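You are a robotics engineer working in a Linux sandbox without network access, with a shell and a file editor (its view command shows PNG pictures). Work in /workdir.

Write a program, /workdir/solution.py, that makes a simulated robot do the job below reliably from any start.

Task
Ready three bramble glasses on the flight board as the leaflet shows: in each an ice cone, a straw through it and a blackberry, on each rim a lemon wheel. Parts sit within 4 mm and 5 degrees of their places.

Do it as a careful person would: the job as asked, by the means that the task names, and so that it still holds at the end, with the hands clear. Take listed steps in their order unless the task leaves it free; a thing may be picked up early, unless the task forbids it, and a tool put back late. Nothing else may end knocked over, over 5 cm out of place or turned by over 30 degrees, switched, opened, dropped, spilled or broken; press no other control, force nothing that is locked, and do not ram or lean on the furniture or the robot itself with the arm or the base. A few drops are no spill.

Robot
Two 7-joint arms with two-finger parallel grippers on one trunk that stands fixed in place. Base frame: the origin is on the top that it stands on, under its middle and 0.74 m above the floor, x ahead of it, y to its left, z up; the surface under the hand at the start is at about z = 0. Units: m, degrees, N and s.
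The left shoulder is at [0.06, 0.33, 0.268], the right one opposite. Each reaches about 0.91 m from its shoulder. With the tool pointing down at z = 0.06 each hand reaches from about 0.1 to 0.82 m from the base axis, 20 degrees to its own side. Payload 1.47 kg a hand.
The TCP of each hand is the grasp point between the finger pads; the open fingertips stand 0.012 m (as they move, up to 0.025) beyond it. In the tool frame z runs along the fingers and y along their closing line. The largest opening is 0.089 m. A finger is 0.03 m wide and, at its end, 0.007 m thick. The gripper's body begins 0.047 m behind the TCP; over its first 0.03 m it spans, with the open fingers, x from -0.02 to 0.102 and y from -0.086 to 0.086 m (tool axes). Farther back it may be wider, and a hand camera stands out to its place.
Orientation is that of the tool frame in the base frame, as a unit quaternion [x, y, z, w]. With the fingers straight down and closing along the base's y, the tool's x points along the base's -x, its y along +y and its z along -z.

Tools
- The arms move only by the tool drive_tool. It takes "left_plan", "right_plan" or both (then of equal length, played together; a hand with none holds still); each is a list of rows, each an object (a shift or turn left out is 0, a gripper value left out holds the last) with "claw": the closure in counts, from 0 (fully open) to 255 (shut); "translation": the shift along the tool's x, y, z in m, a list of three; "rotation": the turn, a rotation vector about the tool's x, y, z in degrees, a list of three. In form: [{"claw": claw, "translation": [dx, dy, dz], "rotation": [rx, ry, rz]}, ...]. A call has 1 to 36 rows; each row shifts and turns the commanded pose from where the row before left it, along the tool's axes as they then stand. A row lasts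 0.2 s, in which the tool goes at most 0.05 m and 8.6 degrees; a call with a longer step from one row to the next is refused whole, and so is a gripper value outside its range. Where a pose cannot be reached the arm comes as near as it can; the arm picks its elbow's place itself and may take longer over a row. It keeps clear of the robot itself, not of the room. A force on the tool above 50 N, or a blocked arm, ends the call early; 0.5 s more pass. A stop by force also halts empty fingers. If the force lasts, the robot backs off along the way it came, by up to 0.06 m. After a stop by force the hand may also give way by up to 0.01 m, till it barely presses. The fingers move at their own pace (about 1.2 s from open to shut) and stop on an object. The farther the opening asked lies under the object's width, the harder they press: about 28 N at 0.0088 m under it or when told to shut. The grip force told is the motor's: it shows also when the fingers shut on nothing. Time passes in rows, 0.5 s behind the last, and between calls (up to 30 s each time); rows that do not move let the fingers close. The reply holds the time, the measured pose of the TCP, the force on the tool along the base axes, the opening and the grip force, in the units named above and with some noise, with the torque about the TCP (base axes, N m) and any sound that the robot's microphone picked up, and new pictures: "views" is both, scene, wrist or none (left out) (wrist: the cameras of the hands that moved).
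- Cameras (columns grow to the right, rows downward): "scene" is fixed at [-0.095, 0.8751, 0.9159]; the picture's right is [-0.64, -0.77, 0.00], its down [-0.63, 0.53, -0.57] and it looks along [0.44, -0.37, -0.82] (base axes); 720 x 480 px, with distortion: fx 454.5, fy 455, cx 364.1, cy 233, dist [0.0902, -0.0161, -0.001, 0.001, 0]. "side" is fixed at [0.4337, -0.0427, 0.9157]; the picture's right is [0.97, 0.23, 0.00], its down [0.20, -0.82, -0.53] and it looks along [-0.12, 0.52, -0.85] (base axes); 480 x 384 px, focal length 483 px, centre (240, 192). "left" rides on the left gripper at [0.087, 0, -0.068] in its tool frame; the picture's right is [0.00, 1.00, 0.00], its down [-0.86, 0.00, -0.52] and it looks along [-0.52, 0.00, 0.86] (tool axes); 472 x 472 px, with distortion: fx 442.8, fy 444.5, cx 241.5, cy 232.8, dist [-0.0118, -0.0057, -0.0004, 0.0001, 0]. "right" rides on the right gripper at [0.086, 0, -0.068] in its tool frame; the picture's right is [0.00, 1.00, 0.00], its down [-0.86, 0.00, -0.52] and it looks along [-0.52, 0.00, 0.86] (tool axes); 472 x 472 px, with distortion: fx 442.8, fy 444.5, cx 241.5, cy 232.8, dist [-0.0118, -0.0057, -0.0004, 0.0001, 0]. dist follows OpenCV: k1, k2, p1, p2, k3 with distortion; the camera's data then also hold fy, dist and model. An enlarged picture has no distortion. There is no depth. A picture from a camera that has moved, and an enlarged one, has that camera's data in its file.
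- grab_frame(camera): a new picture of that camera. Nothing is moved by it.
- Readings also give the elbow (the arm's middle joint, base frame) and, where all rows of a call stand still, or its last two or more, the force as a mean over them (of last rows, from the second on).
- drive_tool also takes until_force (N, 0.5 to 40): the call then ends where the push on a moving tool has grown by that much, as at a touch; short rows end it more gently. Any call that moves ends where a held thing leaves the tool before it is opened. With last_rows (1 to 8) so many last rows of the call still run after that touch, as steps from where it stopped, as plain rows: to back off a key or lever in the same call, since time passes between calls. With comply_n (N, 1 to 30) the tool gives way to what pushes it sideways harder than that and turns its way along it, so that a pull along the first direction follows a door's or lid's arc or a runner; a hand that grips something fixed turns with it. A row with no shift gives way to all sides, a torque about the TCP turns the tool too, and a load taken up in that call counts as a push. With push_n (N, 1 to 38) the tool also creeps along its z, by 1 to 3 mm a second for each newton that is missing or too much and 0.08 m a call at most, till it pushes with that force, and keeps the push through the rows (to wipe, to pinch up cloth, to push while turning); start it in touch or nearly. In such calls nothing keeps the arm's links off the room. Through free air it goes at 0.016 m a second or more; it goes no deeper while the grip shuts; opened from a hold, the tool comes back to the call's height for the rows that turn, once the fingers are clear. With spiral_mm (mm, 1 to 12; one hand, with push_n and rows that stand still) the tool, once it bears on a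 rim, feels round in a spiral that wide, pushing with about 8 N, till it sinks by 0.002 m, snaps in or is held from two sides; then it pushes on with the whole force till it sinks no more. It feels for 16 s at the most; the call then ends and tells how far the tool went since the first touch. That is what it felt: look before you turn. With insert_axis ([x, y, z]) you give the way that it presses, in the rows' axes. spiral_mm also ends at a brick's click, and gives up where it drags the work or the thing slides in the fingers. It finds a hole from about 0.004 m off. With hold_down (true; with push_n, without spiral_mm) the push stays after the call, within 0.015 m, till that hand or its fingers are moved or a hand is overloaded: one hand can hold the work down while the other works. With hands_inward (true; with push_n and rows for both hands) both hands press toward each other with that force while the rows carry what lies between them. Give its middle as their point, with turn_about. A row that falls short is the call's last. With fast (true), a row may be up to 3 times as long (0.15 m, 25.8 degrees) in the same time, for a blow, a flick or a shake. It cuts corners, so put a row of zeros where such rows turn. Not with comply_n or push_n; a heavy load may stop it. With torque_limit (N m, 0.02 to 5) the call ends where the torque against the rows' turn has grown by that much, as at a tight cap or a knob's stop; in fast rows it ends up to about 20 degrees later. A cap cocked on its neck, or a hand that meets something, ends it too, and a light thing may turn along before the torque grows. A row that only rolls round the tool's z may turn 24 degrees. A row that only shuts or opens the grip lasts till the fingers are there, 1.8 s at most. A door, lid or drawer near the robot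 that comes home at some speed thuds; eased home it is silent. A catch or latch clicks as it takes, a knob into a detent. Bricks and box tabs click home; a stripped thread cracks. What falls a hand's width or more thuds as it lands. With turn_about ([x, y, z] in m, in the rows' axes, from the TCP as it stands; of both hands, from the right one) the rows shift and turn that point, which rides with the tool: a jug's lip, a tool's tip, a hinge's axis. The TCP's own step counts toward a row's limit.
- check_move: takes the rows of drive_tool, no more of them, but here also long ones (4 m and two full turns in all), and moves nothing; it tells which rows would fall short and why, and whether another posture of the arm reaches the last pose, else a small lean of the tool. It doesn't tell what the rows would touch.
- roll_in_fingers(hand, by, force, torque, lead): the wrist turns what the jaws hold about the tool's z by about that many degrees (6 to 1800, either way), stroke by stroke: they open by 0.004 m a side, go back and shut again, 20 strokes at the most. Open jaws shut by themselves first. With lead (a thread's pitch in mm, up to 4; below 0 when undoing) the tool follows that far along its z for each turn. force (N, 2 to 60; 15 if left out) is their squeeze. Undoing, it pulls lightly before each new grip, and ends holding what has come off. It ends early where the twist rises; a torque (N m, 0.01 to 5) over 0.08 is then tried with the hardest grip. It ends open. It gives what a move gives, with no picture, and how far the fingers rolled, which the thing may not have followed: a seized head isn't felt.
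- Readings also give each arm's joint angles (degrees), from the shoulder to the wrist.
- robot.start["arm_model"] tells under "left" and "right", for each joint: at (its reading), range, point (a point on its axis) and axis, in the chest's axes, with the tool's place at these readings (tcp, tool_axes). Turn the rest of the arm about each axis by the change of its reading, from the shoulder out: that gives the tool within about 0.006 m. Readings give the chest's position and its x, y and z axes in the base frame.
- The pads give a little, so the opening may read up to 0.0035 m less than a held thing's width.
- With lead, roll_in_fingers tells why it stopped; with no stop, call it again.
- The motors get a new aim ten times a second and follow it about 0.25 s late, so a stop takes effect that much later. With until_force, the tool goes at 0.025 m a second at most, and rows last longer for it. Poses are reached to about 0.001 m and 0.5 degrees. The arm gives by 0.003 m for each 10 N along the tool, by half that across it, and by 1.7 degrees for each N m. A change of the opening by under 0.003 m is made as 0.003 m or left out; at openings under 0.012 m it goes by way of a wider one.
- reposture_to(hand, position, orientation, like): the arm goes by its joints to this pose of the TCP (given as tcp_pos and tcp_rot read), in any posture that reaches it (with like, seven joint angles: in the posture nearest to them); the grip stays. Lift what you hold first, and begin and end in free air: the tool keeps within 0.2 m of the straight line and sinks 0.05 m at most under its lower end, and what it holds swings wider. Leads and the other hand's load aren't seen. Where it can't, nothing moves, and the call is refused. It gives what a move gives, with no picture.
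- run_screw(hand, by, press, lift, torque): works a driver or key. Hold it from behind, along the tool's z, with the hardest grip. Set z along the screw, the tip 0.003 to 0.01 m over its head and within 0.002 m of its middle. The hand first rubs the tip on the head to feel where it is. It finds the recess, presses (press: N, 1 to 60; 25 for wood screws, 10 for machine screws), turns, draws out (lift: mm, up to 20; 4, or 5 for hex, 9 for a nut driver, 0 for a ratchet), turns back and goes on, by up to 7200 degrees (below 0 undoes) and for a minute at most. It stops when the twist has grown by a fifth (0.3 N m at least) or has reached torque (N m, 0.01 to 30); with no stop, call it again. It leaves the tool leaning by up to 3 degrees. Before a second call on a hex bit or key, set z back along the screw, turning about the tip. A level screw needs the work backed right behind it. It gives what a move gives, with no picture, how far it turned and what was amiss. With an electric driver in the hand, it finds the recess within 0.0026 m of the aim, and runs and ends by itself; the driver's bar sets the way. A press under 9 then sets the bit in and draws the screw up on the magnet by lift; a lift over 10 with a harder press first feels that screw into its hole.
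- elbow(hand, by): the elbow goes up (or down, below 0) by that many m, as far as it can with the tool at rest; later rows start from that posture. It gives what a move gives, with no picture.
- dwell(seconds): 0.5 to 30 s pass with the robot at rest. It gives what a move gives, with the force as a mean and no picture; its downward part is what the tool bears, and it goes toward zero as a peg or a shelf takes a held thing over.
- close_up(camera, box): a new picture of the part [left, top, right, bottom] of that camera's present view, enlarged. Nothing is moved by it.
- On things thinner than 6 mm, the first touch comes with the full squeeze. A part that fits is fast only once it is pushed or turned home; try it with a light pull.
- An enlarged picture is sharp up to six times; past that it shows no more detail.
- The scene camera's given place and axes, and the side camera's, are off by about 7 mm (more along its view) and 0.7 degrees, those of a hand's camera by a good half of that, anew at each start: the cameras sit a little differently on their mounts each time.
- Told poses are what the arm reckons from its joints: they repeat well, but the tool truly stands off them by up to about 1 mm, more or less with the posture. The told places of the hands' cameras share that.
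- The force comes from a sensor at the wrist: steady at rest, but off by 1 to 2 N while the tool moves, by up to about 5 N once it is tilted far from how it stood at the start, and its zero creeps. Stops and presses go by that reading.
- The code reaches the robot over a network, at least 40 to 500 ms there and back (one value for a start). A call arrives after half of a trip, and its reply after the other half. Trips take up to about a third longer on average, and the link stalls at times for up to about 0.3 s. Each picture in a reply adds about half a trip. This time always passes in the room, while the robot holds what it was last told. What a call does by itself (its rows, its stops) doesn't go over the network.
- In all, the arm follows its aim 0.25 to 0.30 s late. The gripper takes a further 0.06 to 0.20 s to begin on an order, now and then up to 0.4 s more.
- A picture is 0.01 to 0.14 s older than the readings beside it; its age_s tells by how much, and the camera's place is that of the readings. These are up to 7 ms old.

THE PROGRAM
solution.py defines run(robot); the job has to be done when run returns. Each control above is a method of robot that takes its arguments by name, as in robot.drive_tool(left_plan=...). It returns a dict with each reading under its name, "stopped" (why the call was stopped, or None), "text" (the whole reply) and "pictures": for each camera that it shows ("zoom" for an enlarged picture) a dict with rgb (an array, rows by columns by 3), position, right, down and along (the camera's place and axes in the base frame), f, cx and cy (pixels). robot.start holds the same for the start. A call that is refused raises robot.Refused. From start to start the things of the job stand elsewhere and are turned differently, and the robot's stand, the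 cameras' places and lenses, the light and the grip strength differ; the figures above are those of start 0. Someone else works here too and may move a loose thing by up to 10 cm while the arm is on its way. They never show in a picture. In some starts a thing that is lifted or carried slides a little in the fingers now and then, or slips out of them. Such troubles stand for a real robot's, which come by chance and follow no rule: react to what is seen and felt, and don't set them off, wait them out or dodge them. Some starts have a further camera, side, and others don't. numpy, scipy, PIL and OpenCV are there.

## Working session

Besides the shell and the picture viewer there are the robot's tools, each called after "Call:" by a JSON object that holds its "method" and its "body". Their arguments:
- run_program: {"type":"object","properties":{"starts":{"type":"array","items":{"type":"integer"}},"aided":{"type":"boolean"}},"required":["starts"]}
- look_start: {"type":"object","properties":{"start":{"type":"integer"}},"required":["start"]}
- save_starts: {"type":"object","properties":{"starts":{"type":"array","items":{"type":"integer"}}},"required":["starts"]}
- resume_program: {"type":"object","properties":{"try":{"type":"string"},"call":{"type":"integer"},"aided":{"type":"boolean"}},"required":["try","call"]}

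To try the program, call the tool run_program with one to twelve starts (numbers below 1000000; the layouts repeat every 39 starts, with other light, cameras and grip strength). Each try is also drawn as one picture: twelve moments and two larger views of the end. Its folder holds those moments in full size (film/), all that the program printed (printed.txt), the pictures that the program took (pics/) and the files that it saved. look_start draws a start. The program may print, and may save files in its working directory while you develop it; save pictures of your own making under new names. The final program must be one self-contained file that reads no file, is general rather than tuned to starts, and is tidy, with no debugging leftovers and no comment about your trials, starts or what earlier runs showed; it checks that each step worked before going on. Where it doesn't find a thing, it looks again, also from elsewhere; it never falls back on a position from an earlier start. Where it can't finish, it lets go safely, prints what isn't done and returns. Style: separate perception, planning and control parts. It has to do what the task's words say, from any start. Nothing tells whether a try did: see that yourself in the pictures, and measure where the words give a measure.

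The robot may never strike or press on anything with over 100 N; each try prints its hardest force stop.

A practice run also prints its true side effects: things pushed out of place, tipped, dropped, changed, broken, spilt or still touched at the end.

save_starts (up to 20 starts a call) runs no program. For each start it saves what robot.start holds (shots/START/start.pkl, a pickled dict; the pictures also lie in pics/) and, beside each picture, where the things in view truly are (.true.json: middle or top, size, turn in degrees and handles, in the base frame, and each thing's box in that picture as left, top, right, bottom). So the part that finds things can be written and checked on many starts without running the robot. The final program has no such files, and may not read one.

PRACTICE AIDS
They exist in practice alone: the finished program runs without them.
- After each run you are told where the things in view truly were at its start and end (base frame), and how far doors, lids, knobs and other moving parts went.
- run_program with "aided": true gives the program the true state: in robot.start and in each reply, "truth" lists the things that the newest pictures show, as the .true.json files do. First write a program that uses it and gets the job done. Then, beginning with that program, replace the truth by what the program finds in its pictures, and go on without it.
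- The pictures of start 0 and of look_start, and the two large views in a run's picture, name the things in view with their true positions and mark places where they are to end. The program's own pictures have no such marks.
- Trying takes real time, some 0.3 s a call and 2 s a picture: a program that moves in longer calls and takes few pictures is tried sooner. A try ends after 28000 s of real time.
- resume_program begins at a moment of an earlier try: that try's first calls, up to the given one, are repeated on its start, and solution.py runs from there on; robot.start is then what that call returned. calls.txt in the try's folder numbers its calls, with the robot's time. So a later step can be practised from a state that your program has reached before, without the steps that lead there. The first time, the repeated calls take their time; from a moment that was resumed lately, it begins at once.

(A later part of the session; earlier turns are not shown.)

```bash
cd /workdir; cat parts/50_job.py
```

```text
# ======================================================================================
# The job: getting to know the table
# ======================================================================================

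TABLE = ((-0.05, -0.55), (0.68, 1.08))      # corners of the stretch that is searched
LEAST_BOARD_SCORE = 0.6


class Scout:
    """Looks round with the hand camera and keeps the scene up to date."""

    def __init__(self, arm):
        self.arm, self.hand, self.scene, self.room = arm, arm.hand, arm.scene, arm.scene.room
        self.oriented = False       # whether the camera's errors are known

    def survey(self):
        scene, camera = self.scene, self.hand.camera
        views = self.find_wall() + self.sweep()
        learn_wood(camera, views)
        self.room.measure(views)
        scene.set_board(Part(BOARD, self.find_board(views, Grid(*TABLE, 0.004), LEAST_BOARD_SCORE)))
        glasses = [Part(GLASS, standing(place))
                   for score, place in search(GLASS, views, Grid(*TABLE), GLASS.stock_height, 0.005)[:3] if score > 0.3]
        round_board = self.look_round_board()
        self.calibrate(views + round_board, glasses)
        for kind in KINDS:
            guesses = find_standing(kind, views, Grid(*TABLE), self.room)
            self.take_stock(kind, [part.pos for part in guesses])
        self.bound_clutter()
        for glass in scene.stocked(GLASS)[:1]:
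            close = self.look_twice(at_height(glass.pos, GLASS_HEIGHT), 0.2)
            self.calibrate(views + round_board + close, scene.stocked(GLASS))

    def calibrate(self, views, glasses):
        calibrate(self.hand.camera, views, [self.scene.board] + glasses, self.scene.hiding)
        self.scene.surveyed, self.oriented = self.scene.board.pose, True

    def bound_clutter(self):
        """Where the job's things are laid out, nothing else stands."""
        scene = self.scene
        places = [part.pos for part in scene.stock if part.upright] + [station.seat for station in scene.stations]
        self.room.clutter_y = min(self.room.clutter_y, *(place[1] - 0.06 for place in places))

    def orient(self):
        """Gets to know this camera by what the other one has found, unless it is known already."""
        if self.oriented:
            return
        scene, views = self.scene, self.look_round_board()
        views += self.look_twice(at_height(scene.board.pos, RIM_HEIGHT), 0.24)
        if not views:
            raise NoWay
        learn_wood(self.hand.camera, views)
        board, glasses = scene.board.pose, scene.placed(GLASS)
        before = [glass.pos for glass in glasses]
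        self.calibrate(views, glasses)
        if glasses:     # they hide too much of the board, so it is reckoned from them
            shift = np.mean([glass.pos for glass in glasses], 0) - np.mean(before, 0)
            scene.surveyed = scene.board.pose = board.shifted(shift)

    def find_wall(self):
        """Looks to the left, farther and farther, till the table is seen to end."""
        centres, radii = arm_balls(self.hand.side, self.hand.posture[None], hand_balls(self.hand.opening))
        self.room.wall_y = max(self.room.wall_y, (centres[0, :, 1] + radii).max() + 0.015)
        views = []
        for _ in range(4):
            before = self.room.wall_y
            views.append(self.arm.look_at((0.3, min(before + 0.12, 0.9), 0), (0.55, 0.6), (0.55, 0.7)))
            learn_wood(self.hand.camera, views)
            self.room.measure(views)
            if self.room.wall_y < before + 0.03:
                break
        return views

    def spots(self, pitch):
        """Places all over the stretch of table where the job's things may be, in the order of a sweep."""
        xs = np.linspace(0.18, 0.42, round(0.24 / pitch) + 1)
        ys = self.room.wall_y - 0.16 - np.arange(0, 0.73, pitch)
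        return [np.array([x, y, 0.0]) for row, y in enumerate(ys) for x in xs[::(-1) ** row]]

    def sweep(self, distance=0.48):
        views = []
        for spot in self.spots(0.24):
            with suppress(Setback):
                views.append(self.arm.look_at(spot, (distance, distance + 0.06)))
        return views

    def find_board(self, views, grid, least_score):
        for distance in (0.42, 0.54, None):
            score, pose = search_board(views, grid) if views else (0, None)
            if score > least_score:
                return pose
            if distance:
                views = self.sweep(distance)
        raise Missing(BOARD)

    def find_board_again(self):
        """Looks near where the board was. What stands on it by now hides much of it."""
        board = self.scene.board
        views = self.look_twice(board.pos, 0.5)
        nearby = Grid(board.pos[:2] - 0.32, board.pos[:2] + 0.32, 0.004)
        found = self.find_board(views, nearby, 0.55 * LEAST_BOARD_SCORE)
        found = standing(found.pos, board.pose.yaw + wrap(found.yaw - board.pose.yaw, np.pi))
        views += self.look_twice(found.pos, 0.4)
        fit = fit_standing(Part(BOARD, found), [view.among(self.scene.hiding(board)) for view in views], 0.005)
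        if not fit.confirms(BOARD):
            raise Missing(BOARD)
        self.scene.see_board(fit.pose)

    def look_round_board(self):
        """Views of the board from several sides and heights."""
        middle = (self.scene.board.pos + self.scene.stations[-1].seat) / 2
        outward, views = bearing(middle - SHOULDER[self.hand.side]), []
        for turn, height, lean in ((-110, 0.22, 0), (0, 0.22, 0), (110, 0.22, 0), (45, 0.14, -20), (-45, 0.3, -20)):
            stands = [Stand(tool_axes(outward + np.radians(turn + off), np.radians(lean)),
                            [middle + (height + up) * UP], cost=abs(off) / 30 + 10 * up)
                      for off in (0, -20, 20, -40, 40) for up in (0, 0.05, 0.1)]
            with suppress(Setback):
                self.arm.go_to_best(stands)
                views.append(self.hand.view())
        return views

    def look_twice(self, spot, distance, slants=(0.3, 0.15, 0.5), sides=(None, None)):
        """Views of the spot from two sides, or as many as the arm can get."""
        views = []
        for side in sides:
            with suppress(Setback):
                views.append(self.arm.look_at(spot, distance * np.array([1, 1.2, 1.45]), slants, side, *views))
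        return views

    def take_stock(self, kind, guesses, fallen=False):
        """Finds the parts of this kind that are not on the board, looking at the guessed places first.

        What does not show plainly from two sides is looked at again, and counts only if nothing better turns up."""
        scene, sure, doubtful, visited = self.scene, [], [], []
        wanted, spots = len(scene.stations) - len(scene.placed(kind)), guesses + self.spots(0.18)

        def new(place, parts=(), places=()):
            others = [part.pos for part in parts] + list(places)
            return all(level_distance(place, other) > APART[kind] for other in others)

        while spots and len(sure) < wanted:
            spot = spots.pop(0)
            if not new(spot, sure, visited):
                continue
            visited.append(spot)
            views = self.look_twice(at_height(spot, kind.stock_height), 0.33, (0.3, 0.15, 0.5, 0.7, 0.9))
            around = spot[:2] - 0.2, spot[:2] + 0.2
            for part in find_loose(kind, views, Grid(*around), self.room):
                if not new(part.pos, sure + scene.placed(kind)):
                    continue
                if plain_in_all(part, views):
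                    sure.append(part)
                elif new(part.pos, places=scene.empty_places):
                    doubtful.insert(0, part)
                    spots.insert(0, part.pos)
            if fallen and views and len(sure) < wanted:
                for part in find_fallen(kind, views, Grid(*around, 0.004), self.room):
                    if len(sure) < wanted and new(part.pos, sure + scene.placed(kind)) and self.examine(part):
                        (sure if new(part.pos, sure, scene.empty_places) else doubtful).insert(0, part)
        for part in doubtful:
            sure += [part] * new(part.pos, sure)
        scene.stock = [part for part in scene.stock if part.kind is not kind] + sure[:wanted]

    def examine(self, part):
        """Measures a fallen part from close by; tells whether it is really there."""
        slants, sides = (0.45, 0.3, 0.15), (None, None)
        if part.kind is WHEEL and not part.lying:
            slants, sides = (0.8, 0.6, 0.45), part.pose.yaw + np.array([1, -1]) * np.pi / 2
        views = self.look_twice(part.pos, 0.17 + 0.8 * part.kind.height, slants, sides)
        if len(views) < 2:
            return False
        fit = fit_fallen(part, [view.among(self.scene.hiding(part)) for view in views])
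        part.pose = with_slot(fit.pose, views) if part.kind is WHEEL else fit.pose
        return fit.shown > 0.5 and fit.quality > least_fallen_quality(part)

    def inspect(self, station, kinds):
        """Measures these parts of the station from two sides, and from farther off if one does not show.

        Heights are counted from the glass's rim. Returns the parts that were not seen."""
        scene, glass = self.scene, station.parts[GLASS]
        unseen = [station.parts[kind] for kind in kinds]
        side = scene.yaw + kinds[-1].bearing
        sides = (side - 1.1, side + 1.1) if kinds[-1].offset else (None, None)
        for distance, slants in ((0.22, (0.45, 0.3, 0.6)), (0.28, (0.3, 0.15, 0.7))):
            views = self.look_twice(at_height(station.seat, 0.11), distance, slants, sides)

            def measured(fit_of, part):
                return fit_of(part, [view.among(scene.hiding(part)) for view in views], 0.003)

            board = measured(fit_standing, scene.board) if GLASS in kinds else None
            if board and board.confirms(BOARD):
                scene.see_board(board.pose)
            rim = measured(fit_freely, glass)
            if not rim.confirms(GLASS):
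                continue
            level = 0.0 if glass in unseen else GLASS.final_height - rim.pose.pos[2]
            glass.pose = rim.pose.shifted(level * UP)
            for part in list(unseen):
                fit = rim if part is glass else measured(fit_freely, part)
                if fit.confirms(part.kind):
                    part.pose = fit.pose.shifted(level * UP)
                    unseen.remove(part)
            if not unseen:
                break
        return unseen


# ======================================================================================
# The job: taking a part and putting it in its place
# ======================================================================================

class Handler:
    """Takes parts up and puts them down, looking and feeling at each stage."""

    def __init__(self, arm):
        self.arm, self.hand, self.scene = arm, arm.hand, arm.scene
        self.load = None        # the held part
        self.held = None        # its pose in the tool frame
        self.grip = None        # how it is held
        self.origin = None      # its pose before it was taken
        self.skews = []         # how far sideways of the jaws' middle the camera has seen gripped cones

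    def hover(self, tool, height):
        self.hand.settle_at(tool.pos + height * UP, tool.rot)

    def sight(self, part, spread, view):
        """Measures where a resting part stands; tells whether the view has shown it.

        A flat line of sight tells little of the distance, so a small change of that is not believed."""
        slant = view.slant(part.pose.apply(part.kind.height / 2 * UP))
        if part.kind is GLASS and slant > STEEP_ENOUGH:
            return False
        others = self.scene.hiding(part) + ([self.load] if self.load else [])
        fit = fit_standing(part, [view.among(others)], spread)
        if fit.refutes(part.kind):
            raise Missing(part.kind, part)
        if not fit.confirms(part.kind):
            return False
        if part is self.scene.board:
            self.scene.see_board(fit.pose)
        else:
            shift, toward = fit.pose.pos - part.pos, heading(bearing(view.eye().pos - part.pos))
            doubt = ramp(slant, 0.7, 0.95) * (part.kind is not STRAW and np.linalg.norm(shift) < 0.007)
            part.pose = fit.pose.shifted(-doubt * (shift @ toward) * toward)
        return True

    def sight_load(self, view):
        """Measures how the held part sits in the fingers now."""
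        load = self.load
        load.pose = view.tool @ self.held
        fit = fit_held(load, view.among(self.scene.hiding(load)))
        if fit.confirms(load.kind):
            load.pose, self.held = fit.pose, view.tool.inverse() @ fit.pose
        elif not self.hand.holds(self.grip):
            raise Dropped

    def close(self, grip):
        """Closes the fingers; tells whether they hold something of the right width."""
        if grip.asks:
            self.hand.close_on(grip.asks, grip.squeeze)
        else:
            self.hand.close_gently(*grip.holds, grip.squeeze)
        return self.hand.holds(grip)

    def approach(self, part, stands):
        """Brings the open fingers round the part from the first stand that can be reached; returns that grasp.

        For a lying part they feel for the ground, and come back by as much as they will lengthen in closing."""
        hand, grip = self.hand, grip_of(part)
        hand.set_opening(grip.wide)
        grasp, seen = self.arm.travel(stands).note, part.lying
        for rise in grip.rises:
            self.hover(part.pose @ grasp, rise)
            seen |= self.sight(part, 0.0015 if seen else 0.003, hand.view())
        if not seen:
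            raise Missing(part.kind, part)
        tool = part.pose @ grasp
        self.hover(tool, grip.rises[-1])
        growth = (fingertip_reach(grip.wide) - fingertip_reach(np.mean(grip.holds))) * tool.rot[2, 2]
        if hand.feel_toward(tool.pos - 0.002 * UP * (part.lying and part.kind is STRAW), 3):
            if hand.pos[2] > tool.pos[2] + (0.01 if part.lying else 0.004):
                raise Missing(part.kind, part)
            hand.move(hand.pos + (0.0005 + growth) * UP, speed=0.02)
        return grasp

    def feel_flats(self, cone, space):
        """A cone's flats do not show in pictures, but the jaws close farthest where they lie on two of them."""
        hand, grip, turns, widths = self.hand, GRIPS[CONE], [], []
        grasp = self.approach(cone, plan_feel(cone, space, hand.posture))
        for turn in (np.arange(6) - 2.5) / 6 * CONE_FLAT:
            tool = Pose(cone.pos, rot_z(turn) @ cone.pose.rot) @ grasp
            hand.move(tool.pos, tool.rot)
            if not self.close(grip):
                raise Missing(CONE, cone)
            turns.append(turn + rotvec_of(hand.rot @ tool.rot.T)[2])
            widths.append(hand.opening + 2 * CONE_TAPER * (hand.pos[2] - tool.pos[2]))
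            hand.set_opening(grip.loose)
< truncated lines 298-471 >
...ews.append(view.tool.inverse().apply(fit.pose.apply(CONE_HEIGHT / 2 * UP))[1])

    @property
    def skew(self):
        return np.median(self.skews) if self.skews else 0.0


# ======================================================================================
# The job: its steps, their checks, and what is done after a setback
# ======================================================================================

CLOSE_ENOUGH = {GLASS: 0.0045, CONE: 0.002, STRAW: 0.0035, WHEEL: 0.003, BERRY: 0.002}


class Worker:
    """One arm, with its ways to look and to handle."""

    def __init__(self, hand, other, scene):
        self.hand, self.arm = hand, Arm(hand, other, scene)
        self.scout, self.handler = Scout(self.arm), Handler(self.arm)

    def effort(self, part, target, obstacles, other):
        """How hard it would be to bring the part to its target past these obstacles, with the other worker parked."""
        space = self.arm.space(other_posture=other.arm.parking[0].posture)
        options = plan_pick(part, target, *(replace(space, posts=posts) for posts in obstacles), self.hand.posture)
        return options[0].cost + 10 * part.baffled.count(self.hand.side) if options else np.inf


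class Job:
    ATTEMPTS = 12               # at one step, its checks included
    EASY, CHANGE = 2.5, 1.0     # efforts: of a step that is not worth a change of arms, and of such a change

    def __init__(self, robot):
        rig, self.scene = Rig(robot), Scene()
        left, right = Hand(rig, "left"), Hand(rig, "right")
        self.workers = Worker(left, right, self.scene), Worker(right, left, self.scene)
        self.worker, self.idle = self.workers       # one is at work, the other is parked
        self.attempts = Counter()

    def run(self):
        self.idle.arm.park()
        self.worker.scout.survey()
        self.scene.direction = min((0.0, np.pi), key=self.garnish_effort)
        self.work()
        self.review()
        self.work()

    def garnish_effort(self, direction):
        """How hard the garnish would be to place with the leaflet's long axis in this direction."""
        scene = self.scene
        total, yaw = 0.0, scene.board.pose.yaw + direction
        for kind, station in product((WHEEL, BERRY), scene.stations):
            part = self.choose(kind, station)
            if part is None:
                continue
            built = [Part(k, Target(k, s.seat, yaw).poses()[0]).posts() for s in scene.stations
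                     for k in KINDS[:KINDS.index(kind)] if s is not station or k not in (GLASS, CONE)]
            posts = np.vstack(built + [p.posts() for p in scene.stocked(WHEEL) + scene.stocked(BERRY) if p is not part])
            total += min(30, self.least_effort(part, Target(kind, station.seat, yaw), (posts, posts)))
        return total

    def least_effort(self, part, target, obstacles):
        pairs = self.workers, self.workers[::-1]
        return min(worker.effort(part, target, obstacles, other) for worker, other in pairs)

    def choose(self, kind, station):
        """The nearest part in stock; one that has fallen or is hard to get at waits till the last."""
        return min(self.scene.stocked(kind), default=None,
                   key=lambda part: (len(part.baffled) // 2, not part.upright, level_distance(part.pos, station.seat)))

    def next_step(self):
        return next(((kind, station) for kind, station in product(KINDS, self.scene.stations)
                     if station.awaits(kind) and self.attempts[kind, station] < self.ATTEMPTS), None)

    def work(self):
        """Always works at the first step, in the leaflet's order, that has not been seen to be done."""
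        for kind, station in iter(self.next_step, None):
            self.attempts[kind, station] += 1
            part = station.parts.get(kind) or self.choose(kind, station)
            try:
                if part is None:
                    self.search(kind, [])
                    self.attempts[kind, station] += 0 if self.scene.stocked(kind) else self.ATTEMPTS // 2
                elif kind in station.parts and self.check(part, station):
                    part.checked = True
                elif self.attempts[kind, station] < self.ATTEMPTS:
                    self.bring(part, station)
            except Setback as setback:
                self.recover(setback, part, station)

    def employ(self, worker):
        """Gives the work to this arm and parks the other one; takes it back if this one cannot see the board."""
        if worker is not self.worker:
            self.worker.arm.park()
            self.worker, self.idle = self.idle, self.worker
        try:
            worker.scout.orient()
        except NoWay:
            self.employ(self.idle)
            raise

    def assign(self, part, target, obstacles):
        """Gives the work to the arm that has it easiest; tells whether one of them can do it at all."""
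        effort = self.worker.effort(part, target, obstacles, self.idle)
        if effort > self.EASY and self.idle.effort(part, target, obstacles, self.worker) + self.CHANGE < effort:
            self.employ(self.idle)
            return True
        return effort < np.inf

    def bring(self, part, station):
        """Takes the part to its place; or to a clearing, if it needs a new grip before it can go there."""
        target, obstacles = self.scene.target(part.kind, station), self.scene.obstacles(part, station)
        troubles = len(part.baffled) + part.misses * (part.kind is BERRY)
        direct = (part.kind is STRAW or not part.lying) and troubles % 4 < 2
        if direct and self.assign(part, target, obstacles):
            self.worker.handler.take(part, target, obstacles)
            stand = self.worker.handler.put(station)
            if part.kind is GLASS:
                self.true_glass(station, stand)
        elif direct and part.kind is STRAW:
            raise NoWay
        else:
            self.relocate(part, target, obstacles)

    def relocate(self, part, target, obstacles):
        """Stands the part on a clearing; a long part that cannot be stood up is laid there."""
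        spots, passing = self.scene.clearing(part), (obstacles[0], self.scene.posts([part]))
        if part.kind is STRAW:
            spots = self.lying_spots(part, target, obstacles)
        elif part.kind in (GLASS, CONE) and part.lying and self.least_effort(part, spots, passing) == np.inf:
            spots = self.lying_spots(part, spots, passing)
        if not self.assign(part, spots, passing):
            raise NoWay
        self.worker.handler.take(part, spots, passing)
        self.worker.handler.set_down(spots)
        part.baffled, part.misses = [], 0
        if part.kind is WHEEL:      # it may have rolled
            self.worker.scout.examine(part)

    def lying_spots(self, part, target, obstacles):
        """Where the part could be laid such that a new grip can bring it to the target."""
        return Spots(part.kind, [pose for pose in self.scene.clearing(part, lying=True).poses
                                 if self.least_effort(Part(part.kind, pose), target, obstacles) < 3 * self.EASY])

    def check(self, part, station):
        """Measures a placed part and does its fine work; tells whether it can stay where it is."""
        kind = part.kind
        if part in self.worker.scout.inspect(station, [CONE, kind] if kind in (STRAW, BERRY) else [kind]):
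            raise Missing(kind, part)
        if kind is BERRY:
            self.let_berry_down(station)
            return True
        shift, angle = self.scene.misfit(part, station)
        allowed = CLOSE_ENOUGH[kind] + 0.0002 * max(self.attempts[kind, station] - 2, 0)
        good = np.linalg.norm(shift) < allowed and angle < 1.4 * ANGLE_TOLERANCE
        if good and kind is STRAW and BERRY not in station.parts:
            self.true_cone(station)
        return good

    def true_glass(self, station, stand):
        """A glass has a few millimetres of play in its seat, and all that is put in it would share its error."""
        for _ in range(3):
            unseen = self.worker.scout.inspect(station, [GLASS])
            error, tilt = self.scene.misfit(station.parts[GLASS], station)
            if unseen or tilt > ANGLE_TOLERANCE / 2 or not 0.001 < np.linalg.norm(error[:2]) < CLOSE_ENOUGH[GLASS]:
                return
            stand = self.worker.handler.shift_glass(-0.8 * at_height(error, 0), stand)

    def true_cone(self, station):
        """A berry's height hangs on the cone's place, to a fraction of a millimetre."""
        for _ in range(4):
            error = at_height(self.scene.misfit(station.parts[CONE], station)[0], 0)
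            if abs(error @ heading(self.scene.yaw + BERRY.bearing)) < 0.0005 and np.linalg.norm(error) < 0.0012:
                return
            self.worker.handler.shift_cone(station, bearing(-error), np.linalg.norm(error))
            self.worker.scout.inspect(station, [STRAW, CONE])

    def let_berry_down(self, station):
        """Draws the cone away from a berry that sits too high; by a pair of flats that is clear of the lemon wheel.

        A berry cannot be raised again, so the first and least exact draw stops short."""
        turn, pinch = CONE_FLAT, None
        for _ in range(8):
            excess = self.scene.misfit(station.parts[BERRY], station)[0][2]
            if excess < CLOSE_ENOUGH[BERRY]:
                return
            sink = min(0.8 * excess, excess - 0.001) if pinch else excess - 0.0045
            try:
                pinch = self.worker.handler.shift_cone(station, self.scene.yaw + BERRY.bearing + np.pi + turn,
                                                       sink / WEDGE_RATIO / np.cos(turn), pinch)
            except NoWay:
                if turn > CONE_FLAT:
                    raise
                turn, pinch = 2 * CONE_FLAT, None
                continue
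            if station.parts[BERRY] in self.worker.scout.inspect(station, [CONE, BERRY]):
                return

    def recover(self, setback, part, station):
        """Deals with a setback, and with those that come up in doing so."""
        for _ in range(4):
            try:
                self.free_hand(isinstance(setback, Dropped))
                if isinstance(setback, NoWay) and part:
                    self.try_otherwise(part)
                elif isinstance(setback, Missing) and setback.part is not part:
                    self.find_station_again(station)
                elif isinstance(setback, (Missing, Dropped)) and part:
                    self.find_again(part, isinstance(setback, Missing))
                return
            except Setback as latest:
                setback = latest
        if self.worker.handler.load:
            raise setback

    def free_hand(self, dropped):
        handler, hand = self.worker.handler, self.worker.hand
        if handler.load and not dropped:
            handler.put_back()
            return
        if handler.load:
            handler.load.pose = hand.pose @ handler.held
        handler.let_go(max(hand.opening + 0.01 * (dropped or hand.squeeze > 0.3), 0.016), 0.03)

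    def try_otherwise(self, part):
        """After an arm has found no way: the other arm is to try, and a lying straw by its other end."""
        part.baffled.append(self.worker.hand.side)
        if part.kind is STRAW and part.lying:
            part.pose = Pose(part.pos, part.pose.rot @ rot_x(np.pi))
        elif part in self.scene.placed():
            self.employ(self.idle)

    def find_station_again(self, station):
        """What was to receive a part is not where it was: it may have been pushed, or the board may have been moved."""
        scout, kinds = self.worker.scout, [kind for kind in (GLASS, CONE) if kind in station.parts]
        if kinds and not scout.inspect(station, kinds):
            return
        scout.find_board_again()
        for part in scout.inspect(station, kinds) if kinds else []:
            self.scene.forget(part)

    def find_again(self, part, missed):
        """Looks for a part where it was last believed to be, and back along the way it was carried."""
        origin = self.worker.handler.origin
        guesses = [part.pos]
        if part in self.scene.stock:
            self.scene.empty_places.append(part.pos)
        elif origin:
            guesses += [origin.pos, (origin.pos + part.pos) / 2]
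        self.scene.forget(part)
        self.search(part.kind, guesses)
        for found in self.scene.stocked(part.kind):
            if level_distance(found.pos, part.pos) < 0.005:
                found.misses = part.misses + missed

    def search(self, kind, guesses):
        """Takes stock anew, first with the arm that overlooks the job's side of the table."""
        for worker in self.workers:
            self.employ(worker)
            worker.scout.take_stock(kind, guesses + [part.pos for part in self.scene.stocked(kind)], fallen=True)
            worker.scout.bound_clutter()
            if self.scene.stocked(kind):
                return

    def review(self):
        """Looks at each finished glass once more, in case later work has disturbed it."""
        for station in self.scene.stations:
            kinds = [kind for kind in (CONE, STRAW, WHEEL) if kind in station.parts]
            unseen = self.worker.scout.inspect(station, kinds) if kinds else []
            for part in (station.parts[kind] for kind in kinds):
                part.checked &= part not in unseen and self.within_tolerance(part, station)

    def within_tolerance(self, part, station):
        shift, angle = self.scene.misfit(part, station)
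        return np.linalg.norm(shift) < TOLERANCE and (part.kind is BERRY or angle < 1.4 * ANGLE_TOLERANCE)

    def withdraw(self):
        """Lets go of what is still held, and takes the hand away."""
        with suppress(Setback):
            if self.worker.handler.load:
                self.worker.handler.abandon()
        with suppress(Setback):
            self.worker.arm.park()

    def undone(self):
        """What is not done, in words."""
        if not self.scene.stations:
            return ["everything"]
        lines = []
        for (number, station), kind in product(enumerate(self.scene.stations, 1), KINDS):
            part = station.parts.get(kind)
            if part is None:
                lines.append(f"the {kind.name} of seat {number} is missing")
            elif not part.checked or not self.within_tolerance(part, station):
                lines.append(f"the {kind.name} of seat {number} is not seen to be in its place")
        return lines


def run(robot):
    job = Job(robot)
    try:
        job.run()
    except Exception as error:      # whatever it is, the hand must not be left holding something
        print(f"Stopped early: {error}.")
    job.withdraw()
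    undone = job.undone()
    print(f"Not done: {'; '.join(undone)}." if undone else "All three glasses are ready.")
```

```bash
cd /workdir; cat parts/35_handling.py parts/40_control.py
```

```text
# ======================================================================================
# Planning: how the parts are gripped, where they are let go, and where the camera stands
# ======================================================================================

@dataclass(frozen=True)
class Grip:
    """How the fingers take a kind of part."""
    height: float       # of the point that the pads cover, in the part's frame
    bite: float         # how far the fingertips reach past that point
    wide: float         # the opening on the way in
    asks: tuple         # the openings to ask for, one after the other, till the squeeze is enough
    squeeze: float      # in N
    holds: tuple        # the least and the greatest opening at which the fingers rest on the part
    loose: float        # the opening that lets go
    rises: tuple        # over the pick, from where the hand looks at the part: first and last
    descents: tuple     # over the place, likewise
    leans: tuple        # in degrees, the preferred one first
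    aside: float = 0.0  # leaning fingers shift by this times the lean's sine, to keep their lower corners high


GRIPS = {
    GLASS: Grip(0.032, 0.012, FULL_OPENING, (0.07,), 10, (0.075, 0.084), FULL_OPENING, (0.11, 0.04), (0.11, 0.015),
                (0, -15, -30, 15, -42, 30)),
    CONE: Grip(0.040, 0.013, 0.05, (0.0,), 10, (0.022, 0.036), 0.036, (0.11, 0.035), (0.1, 0.012),
               (0, -15, 15, -30, 30)),
    STRAW: Grip(0.065, 0.015, 0.026, (0.0052, 0.0045, 0.0045, 0.0045), 2, (0.005, 0.0075), 0.016, (0.085, 0.04),
                (0.135, 0.108), (0, 15, -15)),
    WHEEL: Grip(0.0055, 0.0, 0.024, (0.007,) + (0.0063,) * 6, 1.2, (0.0064, 0.009), 0.014, (0.09, 0.028), (0.06, 0.028),
                (0, -15, 15, -30, 30, 45, -45)),
    BERRY: Grip(0.0, 0.004, 0.036, (), 0.72, (0.0165, 0.0229), 0.026, (0.09, 0.028), (0.06, 0.012),
                (-15, 15, -30, 30, -45, 45, 0), aside=0.014),
}
STEEP_LEANS = (40, 30, -55, -70, -90, 90, -105, 105, 70, -120, 120)
LYING_GRIPS = {
    **GRIPS,
    GLASS: replace(GRIPS[GLASS], height=0.026, bite=0.006, holds=(0.071, 0.084), leans=STEEP_LEANS),
    CONE: replace(GRIPS[CONE], height=0.025, bite=0.008, wide=0.06, holds=(0.022, 0.048), loose=0.054,
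                  leans=STEEP_LEANS),
    STRAW: replace(GRIPS[STRAW], height=0.06, bite=0.012,
                   leans=(0, -15, 15, -35, -50, -60, -70, 30, 45, -90, 90, -110)),
    WHEEL: Grip(0.0, 0.0015, 0.0575, (), 1.0, (0.039, 0.0445), 0.052, (0.09, 0.028), (), (35, 40, 30), aside=-0.0223),
}   # a lying wheel is taken by its rind, between the fingers' lower corners
WHEEL_ROLLS = np.radians(sorted(range(-165, 181, 15), key=abs))
CONE_TIP = Grip(0.046, 0.0015, 0.029, (0.018,), 5, (0.02, 0.027), 0.029, (0.085, 0.015), (),
                (0, -15, 15, -30, 30, -45, 45))


def grip_of(part):
    return (LYING_GRIPS if part.lying else GRIPS)[part.kind]


def grasp_of(grip, turn, lean):
    """The tool's pose in the part's frame."""
    rot = tool_axes(turn, lean)
    offset = [-grip.aside * np.sin(lean), 0, grip.bite - fingertip_reach(np.mean(grip.holds))]
    return Pose(grip.height * UP + rot @ offset, rot)


def stand_over(tool, rise, cost=0.0, note=None):
    """The stand from which the tool comes straight down to this pose."""
    return Stand(tool.rot, [tool.pos + rise * UP, tool.pos], cost, note=note)


def like_turns(kind):
    """Turns about its own z after which a part of this kind is the same as before."""
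    step = {WHEEL: np.pi, BERRY: np.pi, CONE: CONE_FLAT}.get(kind, np.radians(15))
    return step * np.arange(round(2 * np.pi / step))


def cone_lead(yaw):
    return CONE_LEAD * heading(yaw + BERRY.bearing + CONE_FLAT / 2)


@dataclass
class Target:
    """Where a part is to go: in the glass with this axis, the leaflet's long axis lying at the bearing `yaw`."""
    kind: Kind
    axis: np.ndarray
    yaw: float

    def poses(self):
        """A berry slides to the middle of the cone's flat that it falls on, so one flat is to face its place."""
        kind, direction = self.kind, self.yaw + (BERRY if self.kind is CONE else self.kind).bearing
        pos = at_height(self.axis, kind.final_height) + kind.offset * heading(direction)
        if kind is BERRY:
            return [Pose(pos, rot_z(direction + turn) @ rot_x(roll))       # it rolls as it falls, so any roll will do
                    for roll in np.radians([0, -15, 15, -30, 30, -45, 45, -60, 60]) for turn in (np.pi / 2, -np.pi / 2)]
        return [standing(pos, direction + turn) for turn in like_turns(kind)]

    def release(self, pose, grasp):
        """The tool's pose at which the part is let go.

        The fingers do not fit between cone and glass: they come as low as they can, and a berry drops the last bit."""
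        tool = pose @ grasp
        if self.kind is not BERRY:
            return tool
        grip, margin = GRIPS[BERRY], 0.002
        outline = ([(x, 0) for x in np.linspace(-0.015, 0.015, 13)]
                   + [(x, back) for x in (-0.015, 0.015) for back in np.linspace(0, 0.02, 11)])
        points = tool.apply([[x, side * y, fingertip_reach(grip.holds[1]) - back] for x, back in outline
                             for y in (grip.holds[1] / 2 - 0.001, grip.loose / 2 + 0.008) for side in (-1, 1)])
        radii, cone_radii = (np.linalg.norm((points - axis)[:, :2], axis=1)
                             for axis in (self.axis, self.axis + cone_lead(self.yaw)))
        flank = np.interp(cone_radii - margin, [CONE_TOP_RADIUS, CONE_FOOT_RADIUS],
                          CONE.final_height + CONE_SOLID[[-1, 0], 2])
        floor = np.where(radii > RIM_RADIUS - LIP_RADIUS - margin, RIM_HEIGHT + margin, flank)
        return tool.shifted((floor - points[:, 2]).max() * UP)

    def stands(self, grasp):
        stands = []
        for pose in self.poses():
            if (pose @ grasp).rot[2, 2] < (-0.3 if self.kind is STRAW else -0.6):
                tool = self.release(pose, grasp)
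                drop = tool.pos[2] - (pose @ grasp).pos[2]
                cost = 500 * max(drop - 0.027, 0) + 4 * max(tool.rot[2, 0] - 0.1, 0) * (self.kind is STRAW)
                stands.append(stand_over(tool, GRIPS[self.kind].descents[0], cost, pose))
        return stands


@dataclass
class Spots:
    """Poses in which a part may be set down for the time being; the more upright, the better."""
    kind: Kind
    poses: list

    def stands(self, grasp):
        tools = [pose @ grasp for pose in self.poses]
        return [stand_over(tool, GRIPS[self.kind].rises[0], 2 * pose.tilt, pose)
                for pose, tool in zip(self.poses, tools) if tool.rot[2, 2] < -0.3 and abs(tool.rot[2, 1]) < 0.2]


def upright_grasps(part, in_passing=False):
    """For each lean of the fingers, the grasps that the part's symmetry allows.

    A berry is taken by its ends; if it is only to be set down elsewhere, any way will do."""
    grip, turns = GRIPS[part.kind], like_turns(part.kind) + np.pi / 2 * (part.kind is BERRY)
    leans = grip.leans
    if part.kind is BERRY and in_passing:
        turns, leans = like_turns(GLASS), leans + (60, -60)
    return [[grasp_of(grip, turn, lean) for turn in turns] for lean in np.radians(leans)]


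def fallen_grasps(part):
    """Grasps from the side of the part's top, with the closing line level and the fingertips just clear of the ground.

    A wheel can be gripped from any side, and then be rolled upright step by step.
    A long part that is gripped squarely can only be laid elsewhere, and is taken by its middle for that."""
    kind, grip, grasps = part.kind, grip_of(part), []
    ground = part.pose.apply(SOLIDS[kind])[:, 2].min() + 0.0008
    corners = [[x, 0, fingertip_reach(np.mean(grip.holds))] for x in (-0.015, 0.015)]
    if kind is WHEEL:
        rolls, leans, turn = WHEEL_ROLLS, grip.leans if part.lying else [0], np.pi / 2 * part.lying
    else:
        rolls, leans, turn = [0.0], grip.leans, bearing(part.pose.rot[2])
    for roll, lean, side in product(rolls, np.radians(leans), (0, np.pi)):
        how = replace(grip, height=0.0) if abs(lean) > 1.3 else grip
        tool = Pose(part.pos, part.pose.rot @ rot_y(roll)) @ grasp_of(how, turn + side, lean)
        if tool.rot[2, 2] < -0.45 and (abs(tool.rot[2, 1]) < 0.15 or not part.lying):
            grasps.append([part.pose.inverse() @ tool.shifted(max(ground - tool.apply(corners)[:, 2].min(), 0) * UP)])
    return grasps


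def pick_stands(part, grasps):
    return [stand_over(part.pose @ grasp, GRIPS[part.kind].rises[0], note=grasp) for grasp in grasps]


def plan_pick(part, target, pick_space, place_space, now):
    """Stands to take the part from, such that it can be brought to the target afterwards; the best first.

    After a miss, another one comes first."""
    grip, options = grip_of(part), []
    choices = upright_grasps(part, isinstance(target, Spots)) if part.upright else fallen_grasps(part)
    for rank, grasps in enumerate(choices):
        penalty = 0.2 * rank
        if len(options) > part.misses and options[0].cost < penalty + 1.2:
            break
        picks = best_stands(pick_space, pick_stands(part, grasps), hand_balls(grip.wide), now)
        if not picks:
            continue
        places = best_stands(place_space, target.stands(picks[0].note), hand_balls(grip.loose), picks[0].posture, 1)
        options += [replace(pick, cost=pick.cost + place.cost + penalty) for pick in picks for place in places]
        options.sort(key=lambda stand: stand.cost)
    first = part.misses % max(len(options), 1)
    return options[first:] + options[:first]


def plan_feel(cone, space, now):
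    """Stands from which the hand can grip a cone and turn to and fro round it; upright fingers feel it best."""
    balls = hand_balls(GRIPS[CONE].wide)
    balls = np.vstack([np.c_[balls[:, :3] @ rot_z(turn * CONE_FLAT), balls[:, 3]] for turn in (-0.4, 0.4)])
    stands = [replace(stand, cost=10 * stand.note.rot[2, 0] ** 2)
              for grasps in upright_grasps(cone) for stand in pick_stands(cone, grasps)]
    return best_stands(space, stands, balls, now)


def cone_tip_stands(cone, direction):
    """Stands to pinch a cone's top from, round its straw, with the jaws closing along this bearing."""
    frame = standing(at_height(cone.pos, CONE.final_height), direction)
    return [stand_over(frame @ grasp_of(CONE_TIP, turn, lean), CONE_TIP.rises[0], 0.3 * rank)
            for turn in (np.pi / 2, -np.pi / 2) for rank, lean in enumerate(np.radians(CONE_TIP.leans))]


def plan_parking(space, now, busy):
    """Stands that keep an arm high, near its shoulder, and as far as can be from the space over the busy places."""
    side, hand, outward = space.side, hand_balls(FULL_OPENING), np.sign(SHOULDER[space.side][1])
    tools = [Pose(SHOULDER[side] + radius * heading(angle) + rise * UP, tool_axes(angle + turn))
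             for angle in outward * np.radians([75, 50, 25, 10, 0]) for radius in (0.3, 0.24)
             for rise in (0.1, 0.2) for turn in np.arange(4) * np.pi / 2]
    q = np.concatenate([postures(side, tool.pos, tool.rot)[::3] for tool in tools])
    gap = space.gap(q, hand)
    q, gap = q[gap > 0], gap[gap > 0]
    centres, radii = arm_balls(side, q, hand)
    leeway = np.mean([np.minimum(post_gaps(centres, radii, np.array([[*place[:2], 0, 0.55]])), 0.3)
                      for place in busy], 0)
    cost = awkwardness(side, q, now) + tightness(gap) - 15 * leeway
    return [Stand(None, [], posture=q[k]) for k in np.argsort(cost)[:40:5]]


def look_stands(point, distances, slants, turns, toward=None):
    """Stands from which the camera looks at the point, standing off the vertical by `slants` toward `turns`."""
    stands = []
    for (rank, distance), slant, turn in product(enumerate(distances), slants, turns):
        rot = tool_axes(turn, slant - CAMERA_SLANT)
        along = rot @ [-np.sin(CAMERA_SLANT), 0, np.cos(CAMERA_SLANT)]
        cost = 0.5 * rank + 2 * abs(slant - slants[0]) + (0 if toward is None else 2 - 2 * np.cos(turn - toward))
        stands.append(Stand(rot, [point - distance * along - rot @ CAMERA_IN_TOOL], cost))
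    return stands


# ======================================================================================
# Control: one arm with its gripper and camera
# ======================================================================================

class Setback(Exception):
    """A step did not go as planned."""


class NoWay(Setback):
    """The arm cannot get to the work."""

    def __init__(self):
        super().__init__("the arm finds no way there")


class Refusal(Setback):
    """The robot has refused a call; nothing has moved."""


class Dropped(Setback):
    """The held part has left the fingers."""

    def __init__(self):
        super().__init__("a part has slipped out of the fingers")


class Missing(Setback):
    """A thing is not where it was believed to be."""

    def __init__(self, kind, part=None):
        super().__init__(f"a {kind.name} was not found")
        self.kind, self.part = kind, part


class Rig:
    """The robot and its newest readings."""

    def __init__(self, robot):
        self.robot, self.reply = robot, robot.start

    def call(self, control, **arguments):
        try:
            reply = getattr(self.robot, control)(**arguments)
        except self.robot.Refused as refusal:
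            raise Refusal(f"{control} was refused: {refusal}") from None
        self.reply = {**self.reply, **reply}
        if "left the tool" in (reply.get("stopped") or ""):
            raise Dropped
        return reply


class Hand:
    MAX_ROWS, ROW_TIME = 36, 0.2

    def __init__(self, rig, side):
        self.rig, self.side = rig, side
        self.camera = Camera()

    def reading(self, name):
        return np.array(self.rig.reply[f"{self.side}_{name}"], float)

    @property
    def pos(self):
        return self.reading("tcp_pos")

    @property
    def rot(self):
        return Rotation.from_quat(self.reading("tcp_rot")).as_matrix()

    @property
    def pose(self):
        return Pose(self.pos, self.rot)

    @property
    def posture(self):
        return np.radians(self.reading("joint angles"))

    @property
    def opening(self):
        return float(self.reading("opening"))

    @property
    def squeeze(self):
        return float(self.reading("finger_force"))

    def drive(self, rows, **options):
        """Plays the rows; returns why they were stopped, or None."""
        for first in range(0, len(rows), self.MAX_ROWS):
            plan = {f"{self.side}_plan": rows[first:first + self.MAX_ROWS]}
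            stopped = self.rig.call("drive_tool", **plan, **options)["stopped"]
            if stopped:
                return stopped
        return None

    def rows_through(self, poses, speed):
        """Rows along straight lines through the poses, easing in and out of each."""
        rows, pos, rot = [], self.pos, self.rot
        for goal, goal_rot in poses:
            shift, turn = goal - pos, rotvec_of(rot.T @ goal_rot)
            count = int(np.ceil(max(np.linalg.norm(shift) / (speed * self.ROW_TIME), np.linalg.norm(turn) / 0.13, 1)))
            shares = np.r_[0.5, np.ones(count - 1), 0.5] if count > 1 else np.ones(1)
            for share in shares / shares.sum():
                rows.append({"translation": (share * shift @ rot).tolist(),
                             "rotation": np.degrees(share * turn).tolist()})
                rot = rot @ matrix_of(share * turn)
            pos = goal
        return rows

    def move_through(self, poses, speed=0.15):
        stopped = self.drive(self.rows_through(poses, speed))
        if stopped:
            raise Setback(f"the {self.side} hand was stopped: {stopped}")

    def move(self, pos, rot=None, speed=0.15):
        self.move_through([(pos, self.rot if rot is None else rot)], speed)

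    def settle_at(self, pos, rot, speed=0.1):
        """Moves, and trims what is left of the error."""
        for _ in range(3):
            self.move(pos, rot, speed)
            if np.linalg.norm(self.pos - pos) < 0.0003 and np.linalg.norm(rotvec_of(self.rot.T @ rot)) < 0.002:
                return
        if np.linalg.norm(self.pos - pos) > 0.002:
            raise Setback(f"the {self.side} hand does not reach its aim")

    def tip_error(self, pos, rot):
        """How far the fingertips are from where they would be with the tool at this pose."""
        return self.pos - pos + fingertip_reach(self.opening) * (self.rot - rot)[:, 2]

    def settle_finely(self, pos, rot, direction):
        """The joints come to rest only at steps, which are about a millimetre at the tool.

        This tries one such rest after the other, till the error along the direction is small."""
        rng = np.random.default_rng(0)
        for count in range(20):
            error = self.tip_error(pos, rot)
            if abs(error @ direction) < 0.0001 + 0.00001 * count and np.linalg.norm(error) < 0.0009:
                return
            aside, roll = np.cross(direction, rng.uniform(-0.0005, 0.0005, 3)), rot_z(rng.uniform(-0.01, 0.01))
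            self.move(pos + aside, rot @ roll, 0.02)

    def settle_to_pinch(self, pos, rot):
        """The fingers' first stroke after a move may shake the joints into another rest, so it is made beforehand."""
        opening = self.opening
        for count in range(1, 7):
            self.settle_finely(pos, rot, rot[:, 1])
            rest = self.pose
            self.set_opening(opening + 0.004 * (count % 2))
            if np.linalg.norm(self.tip_error(rest.pos, rest.rot)) < 0.00025:
                return

    def feel_toward(self, pos, force, speed=0.02):
        """Moves till the push on the tool has grown by `force`; tells whether it has."""
        return bool(self.drive(self.rows_through([(pos, self.rot)], speed), until_force=force))

    def bearing_side(self, depth):
        """Presses the load lightly on what it has touched, about `depth` under the TCP, and lifts it clear again.

        Returns the level direction in which the point of touch lies."""
        pos, force, moment = self.pos, self.reading("wrist_force"), self.reading("moment")
        self.move(pos - 0.0015 * UP, speed=0.01)
        force, moment = self.reading("wrist_force") - force, self.reading("moment") - moment
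        self.move(pos + 0.002 * UP, speed=0.02)
        return unit(np.cross(UP, moment + depth * np.cross(UP, force)) + 1e-9)

    @staticmethod
    def claw(opening):
        return float(255 * (1 - np.clip(opening / FULL_OPENING, 0, 1)))

    def mean_squeeze(self):
        """One reading is too noisy to tell a light grip from a mere touch."""
        readings = [self.squeeze]
        for _ in range(5):
            self.rig.call("dwell", seconds=0.5)
            readings.append(self.squeeze)
        return np.mean(readings)

    def holds(self, grip):
        """Whether the fingers squeeze something of the right width."""
        return (grip.holds[0] < self.opening < grip.holds[1] + 0.001
                and (self.squeeze > grip.squeeze or self.mean_squeeze() > grip.squeeze / 2))

    def set_opening(self, opening):
        self.drive([{"claw": self.claw(opening)}])
        return self.opening

    def close_on(self, asks, enough):
        """Asks for one opening after the other till the squeeze is enough, so that soft parts are not dented."""
        for count, ask in enumerate(asks):
            if count:
                self.set_opening(max(ask + 0.006, 0.013))   # small changes of the opening are not carried out
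            self.set_opening(ask)
            if self.squeeze >= enough:
                return

    def close_gently(self, narrowest, widest, enough):
        """Closes on a soft part whose width lies between these two.

        The jaws come to rest only at steps a millimetre apart, and press hard on a thing that is a whole step wider.
        So each try goes to a step just under the last opening that was too wide; where none lies, the jaws are
        turned round in mid-stroke, which shifts the steps."""
        step, wide, too_wide, squeeze = 0.001, widest + 0.013, widest, 0.0
        for _ in range(60):
            rests = np.array([self.set_opening(wide - less) for less in (0.001, 0.005, 0.009, 0.004)])
            phase = np.angle(np.exp(2j * np.pi * rests / step).mean()) / (2 * np.pi)
            aim = step * (np.floor(too_wide / step - 0.2 - phase) + phase)
            if aim > too_wide - (0.75 - 0.25 * squeeze / enough) * step:
                self.set_opening(aim + 0.35 * step)
                too_wide, squeeze = aim, self.mean_squeeze()
                if squeeze >= enough or aim < narrowest:
                    return
            self.drive([{"claw": self.claw(wide - 0.01 * (k % 2 == 0)), "translation": [0, 0, 0.0002 * (-1) ** k]}
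                        for k in range(6)])

    def reposture(self, posture):
        origins, axes = link_frames(self.side, posture)
        reply = self.rig.call("reposture_to", hand=self.side, position=origins[6].tolist(),
                              orientation=Rotation.from_matrix(axes[6]).as_quat().tolist(),
                              like=np.degrees(posture_to_ask(self.side, posture)).tolist())
        if reply["stopped"]:
            raise Setback(f"the {self.side} arm was stopped: {reply['stopped']}")

    def can_reach(self, poses):
        rows = self.rows_through(poses, 0.2)[:self.MAX_ROWS]
        return "fall short" not in self.rig.call("check_move", **{f"{self.side}_plan": rows})["text"]

    def view(self):
        picture = self.rig.call("grab_frame", camera=self.side)["pictures"][self.side]
        return View(self.camera, picture, self.pose, self.opening)


class Arm:
    """Takes a hand from stand to stand, clear of everything that the scene knows of."""
    STRAYED = 0.15      # a joint that is farther than this from what was asked

    def __init__(self, hand, other, scene):
        self.hand, self.other, self.scene = hand, other, scene

    def space(self, without=(), other_posture=None):
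        other_posture = self.other.posture if other_posture is None else other_posture
        centres, radii = arm_balls(self.other.side, other_posture[None], hand_balls(self.other.opening))
        return Space(self.hand.side, self.scene.room, self.scene.posts(without), np.c_[centres[0], radii])

    def travel(self, stands, load=None):
        """Goes to the first of the stands that there is a way to, and returns it. `load` is the held Part."""
        hand, space, balls = self.hand, self.space([load]), hand_balls(self.hand.opening)
        if load:
            balls = np.vstack([balls, Part(load.kind, hand.pose.inverse() @ load.pose).balls()])
        for stand in stands:
            upright = hand.rot.T @ UP
            level = load and load.kind is not BERRY and (stand.rot @ upright)[2] > np.cos(LEANING)
            with suppress(Refusal):
                if self.reach(stand.posture, space, balls, upright if level else None) and self.can_work(stand, space):
                    return stand
        raise NoWay

    def reach(self, goal, space, balls, upright):
        """Goes to the posture, if there is a route. Where the robot strays from that, the rest is planned anew."""
        hand = self.hand
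        for _ in range(3):
            route = plan_route(space, hand.posture, goal, balls, upright)
            if route is None:
                break
            steps = [q for a, b in zip([hand.posture] + route, route) for q in hops(hand.side, a, b)]
            for posture in steps:
                self.hop(posture, space, balls)
                if posture is steps[-1]:
                    return True
                if np.abs(hand.posture - posture).max() > self.STRAYED:
                    break
        return False

    def hop(self, posture, space, balls):
        """A short move by the joints. Close to its own body the robot takes it only as rows, where it picks the
        elbow's way itself; so that way is foreseen and checked."""
        hand = self.hand
        try:
            hand.reposture(posture)
        except Refusal:
            origins, axes = link_frames(hand.side, np.linspace(hand.posture, posture, 4)[1:])
            poses = list(zip(origins[:, 6], axes[:, 6]))
            path = follow_through(hand.side, hand.posture, poses)
            clear = space.gap(path[3:], balls).min() > 0 and np.abs(path[-1] - posture).max() < 0.2
            if not clear or not hand.can_reach(poses):
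                raise
            hand.move_through(poses)

    def can_work(self, stand, space):
        """Whether the arm can go along the stand's path from the posture that it has really taken."""
        hand, poses = self.hand, [(place, stand.rot) for place in stand.path]
        if len(poses) < 2:
            return True
        path = follow_through(hand.side, hand.posture, poses)
        return space.gap(path, hand_balls(hand.opening), links_only=True).min() > -0.012 and hand.can_reach(poses)

    def go_to_best(self, stands, opening=None, without=(), load=None):
        balls = hand_balls(opening or self.hand.opening)
        return self.travel(best_stands(self.space(without), stands, balls, self.hand.posture), load)

    @cached_property
    def parking(self):
        """Stands out of the other arm's way, the best first."""
        places = [part.pos for part in self.scene.stock] + 3 * [station.seat for station in self.scene.stations]
        busy = [place for place in places if level_distance(place, SHOULDER[self.other.side]) < 0.75]
        return plan_parking(self.space(), self.hand.posture, busy or [(0.3, 0.0), (0.3, -0.3)])

    def park(self):
        self.travel(self.parking)

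    def look_at(self, point, distances, slants=(0.0, 0.25, 0.5), toward=None, unlike=None):
        """A view of the point, if possible from the bearing `toward`, and from another side than the view `unlike`."""
        turns = np.radians(np.arange(0.0, 360, 30))
        if unlike:
            turns = turns[np.cos(turns - bearing(unlike.tool.rot[:, 0])) < 0.3]
        self.go_to_best(look_stands(np.asarray(point, float), distances, slants, turns, toward))
        return self.hand.view()
```

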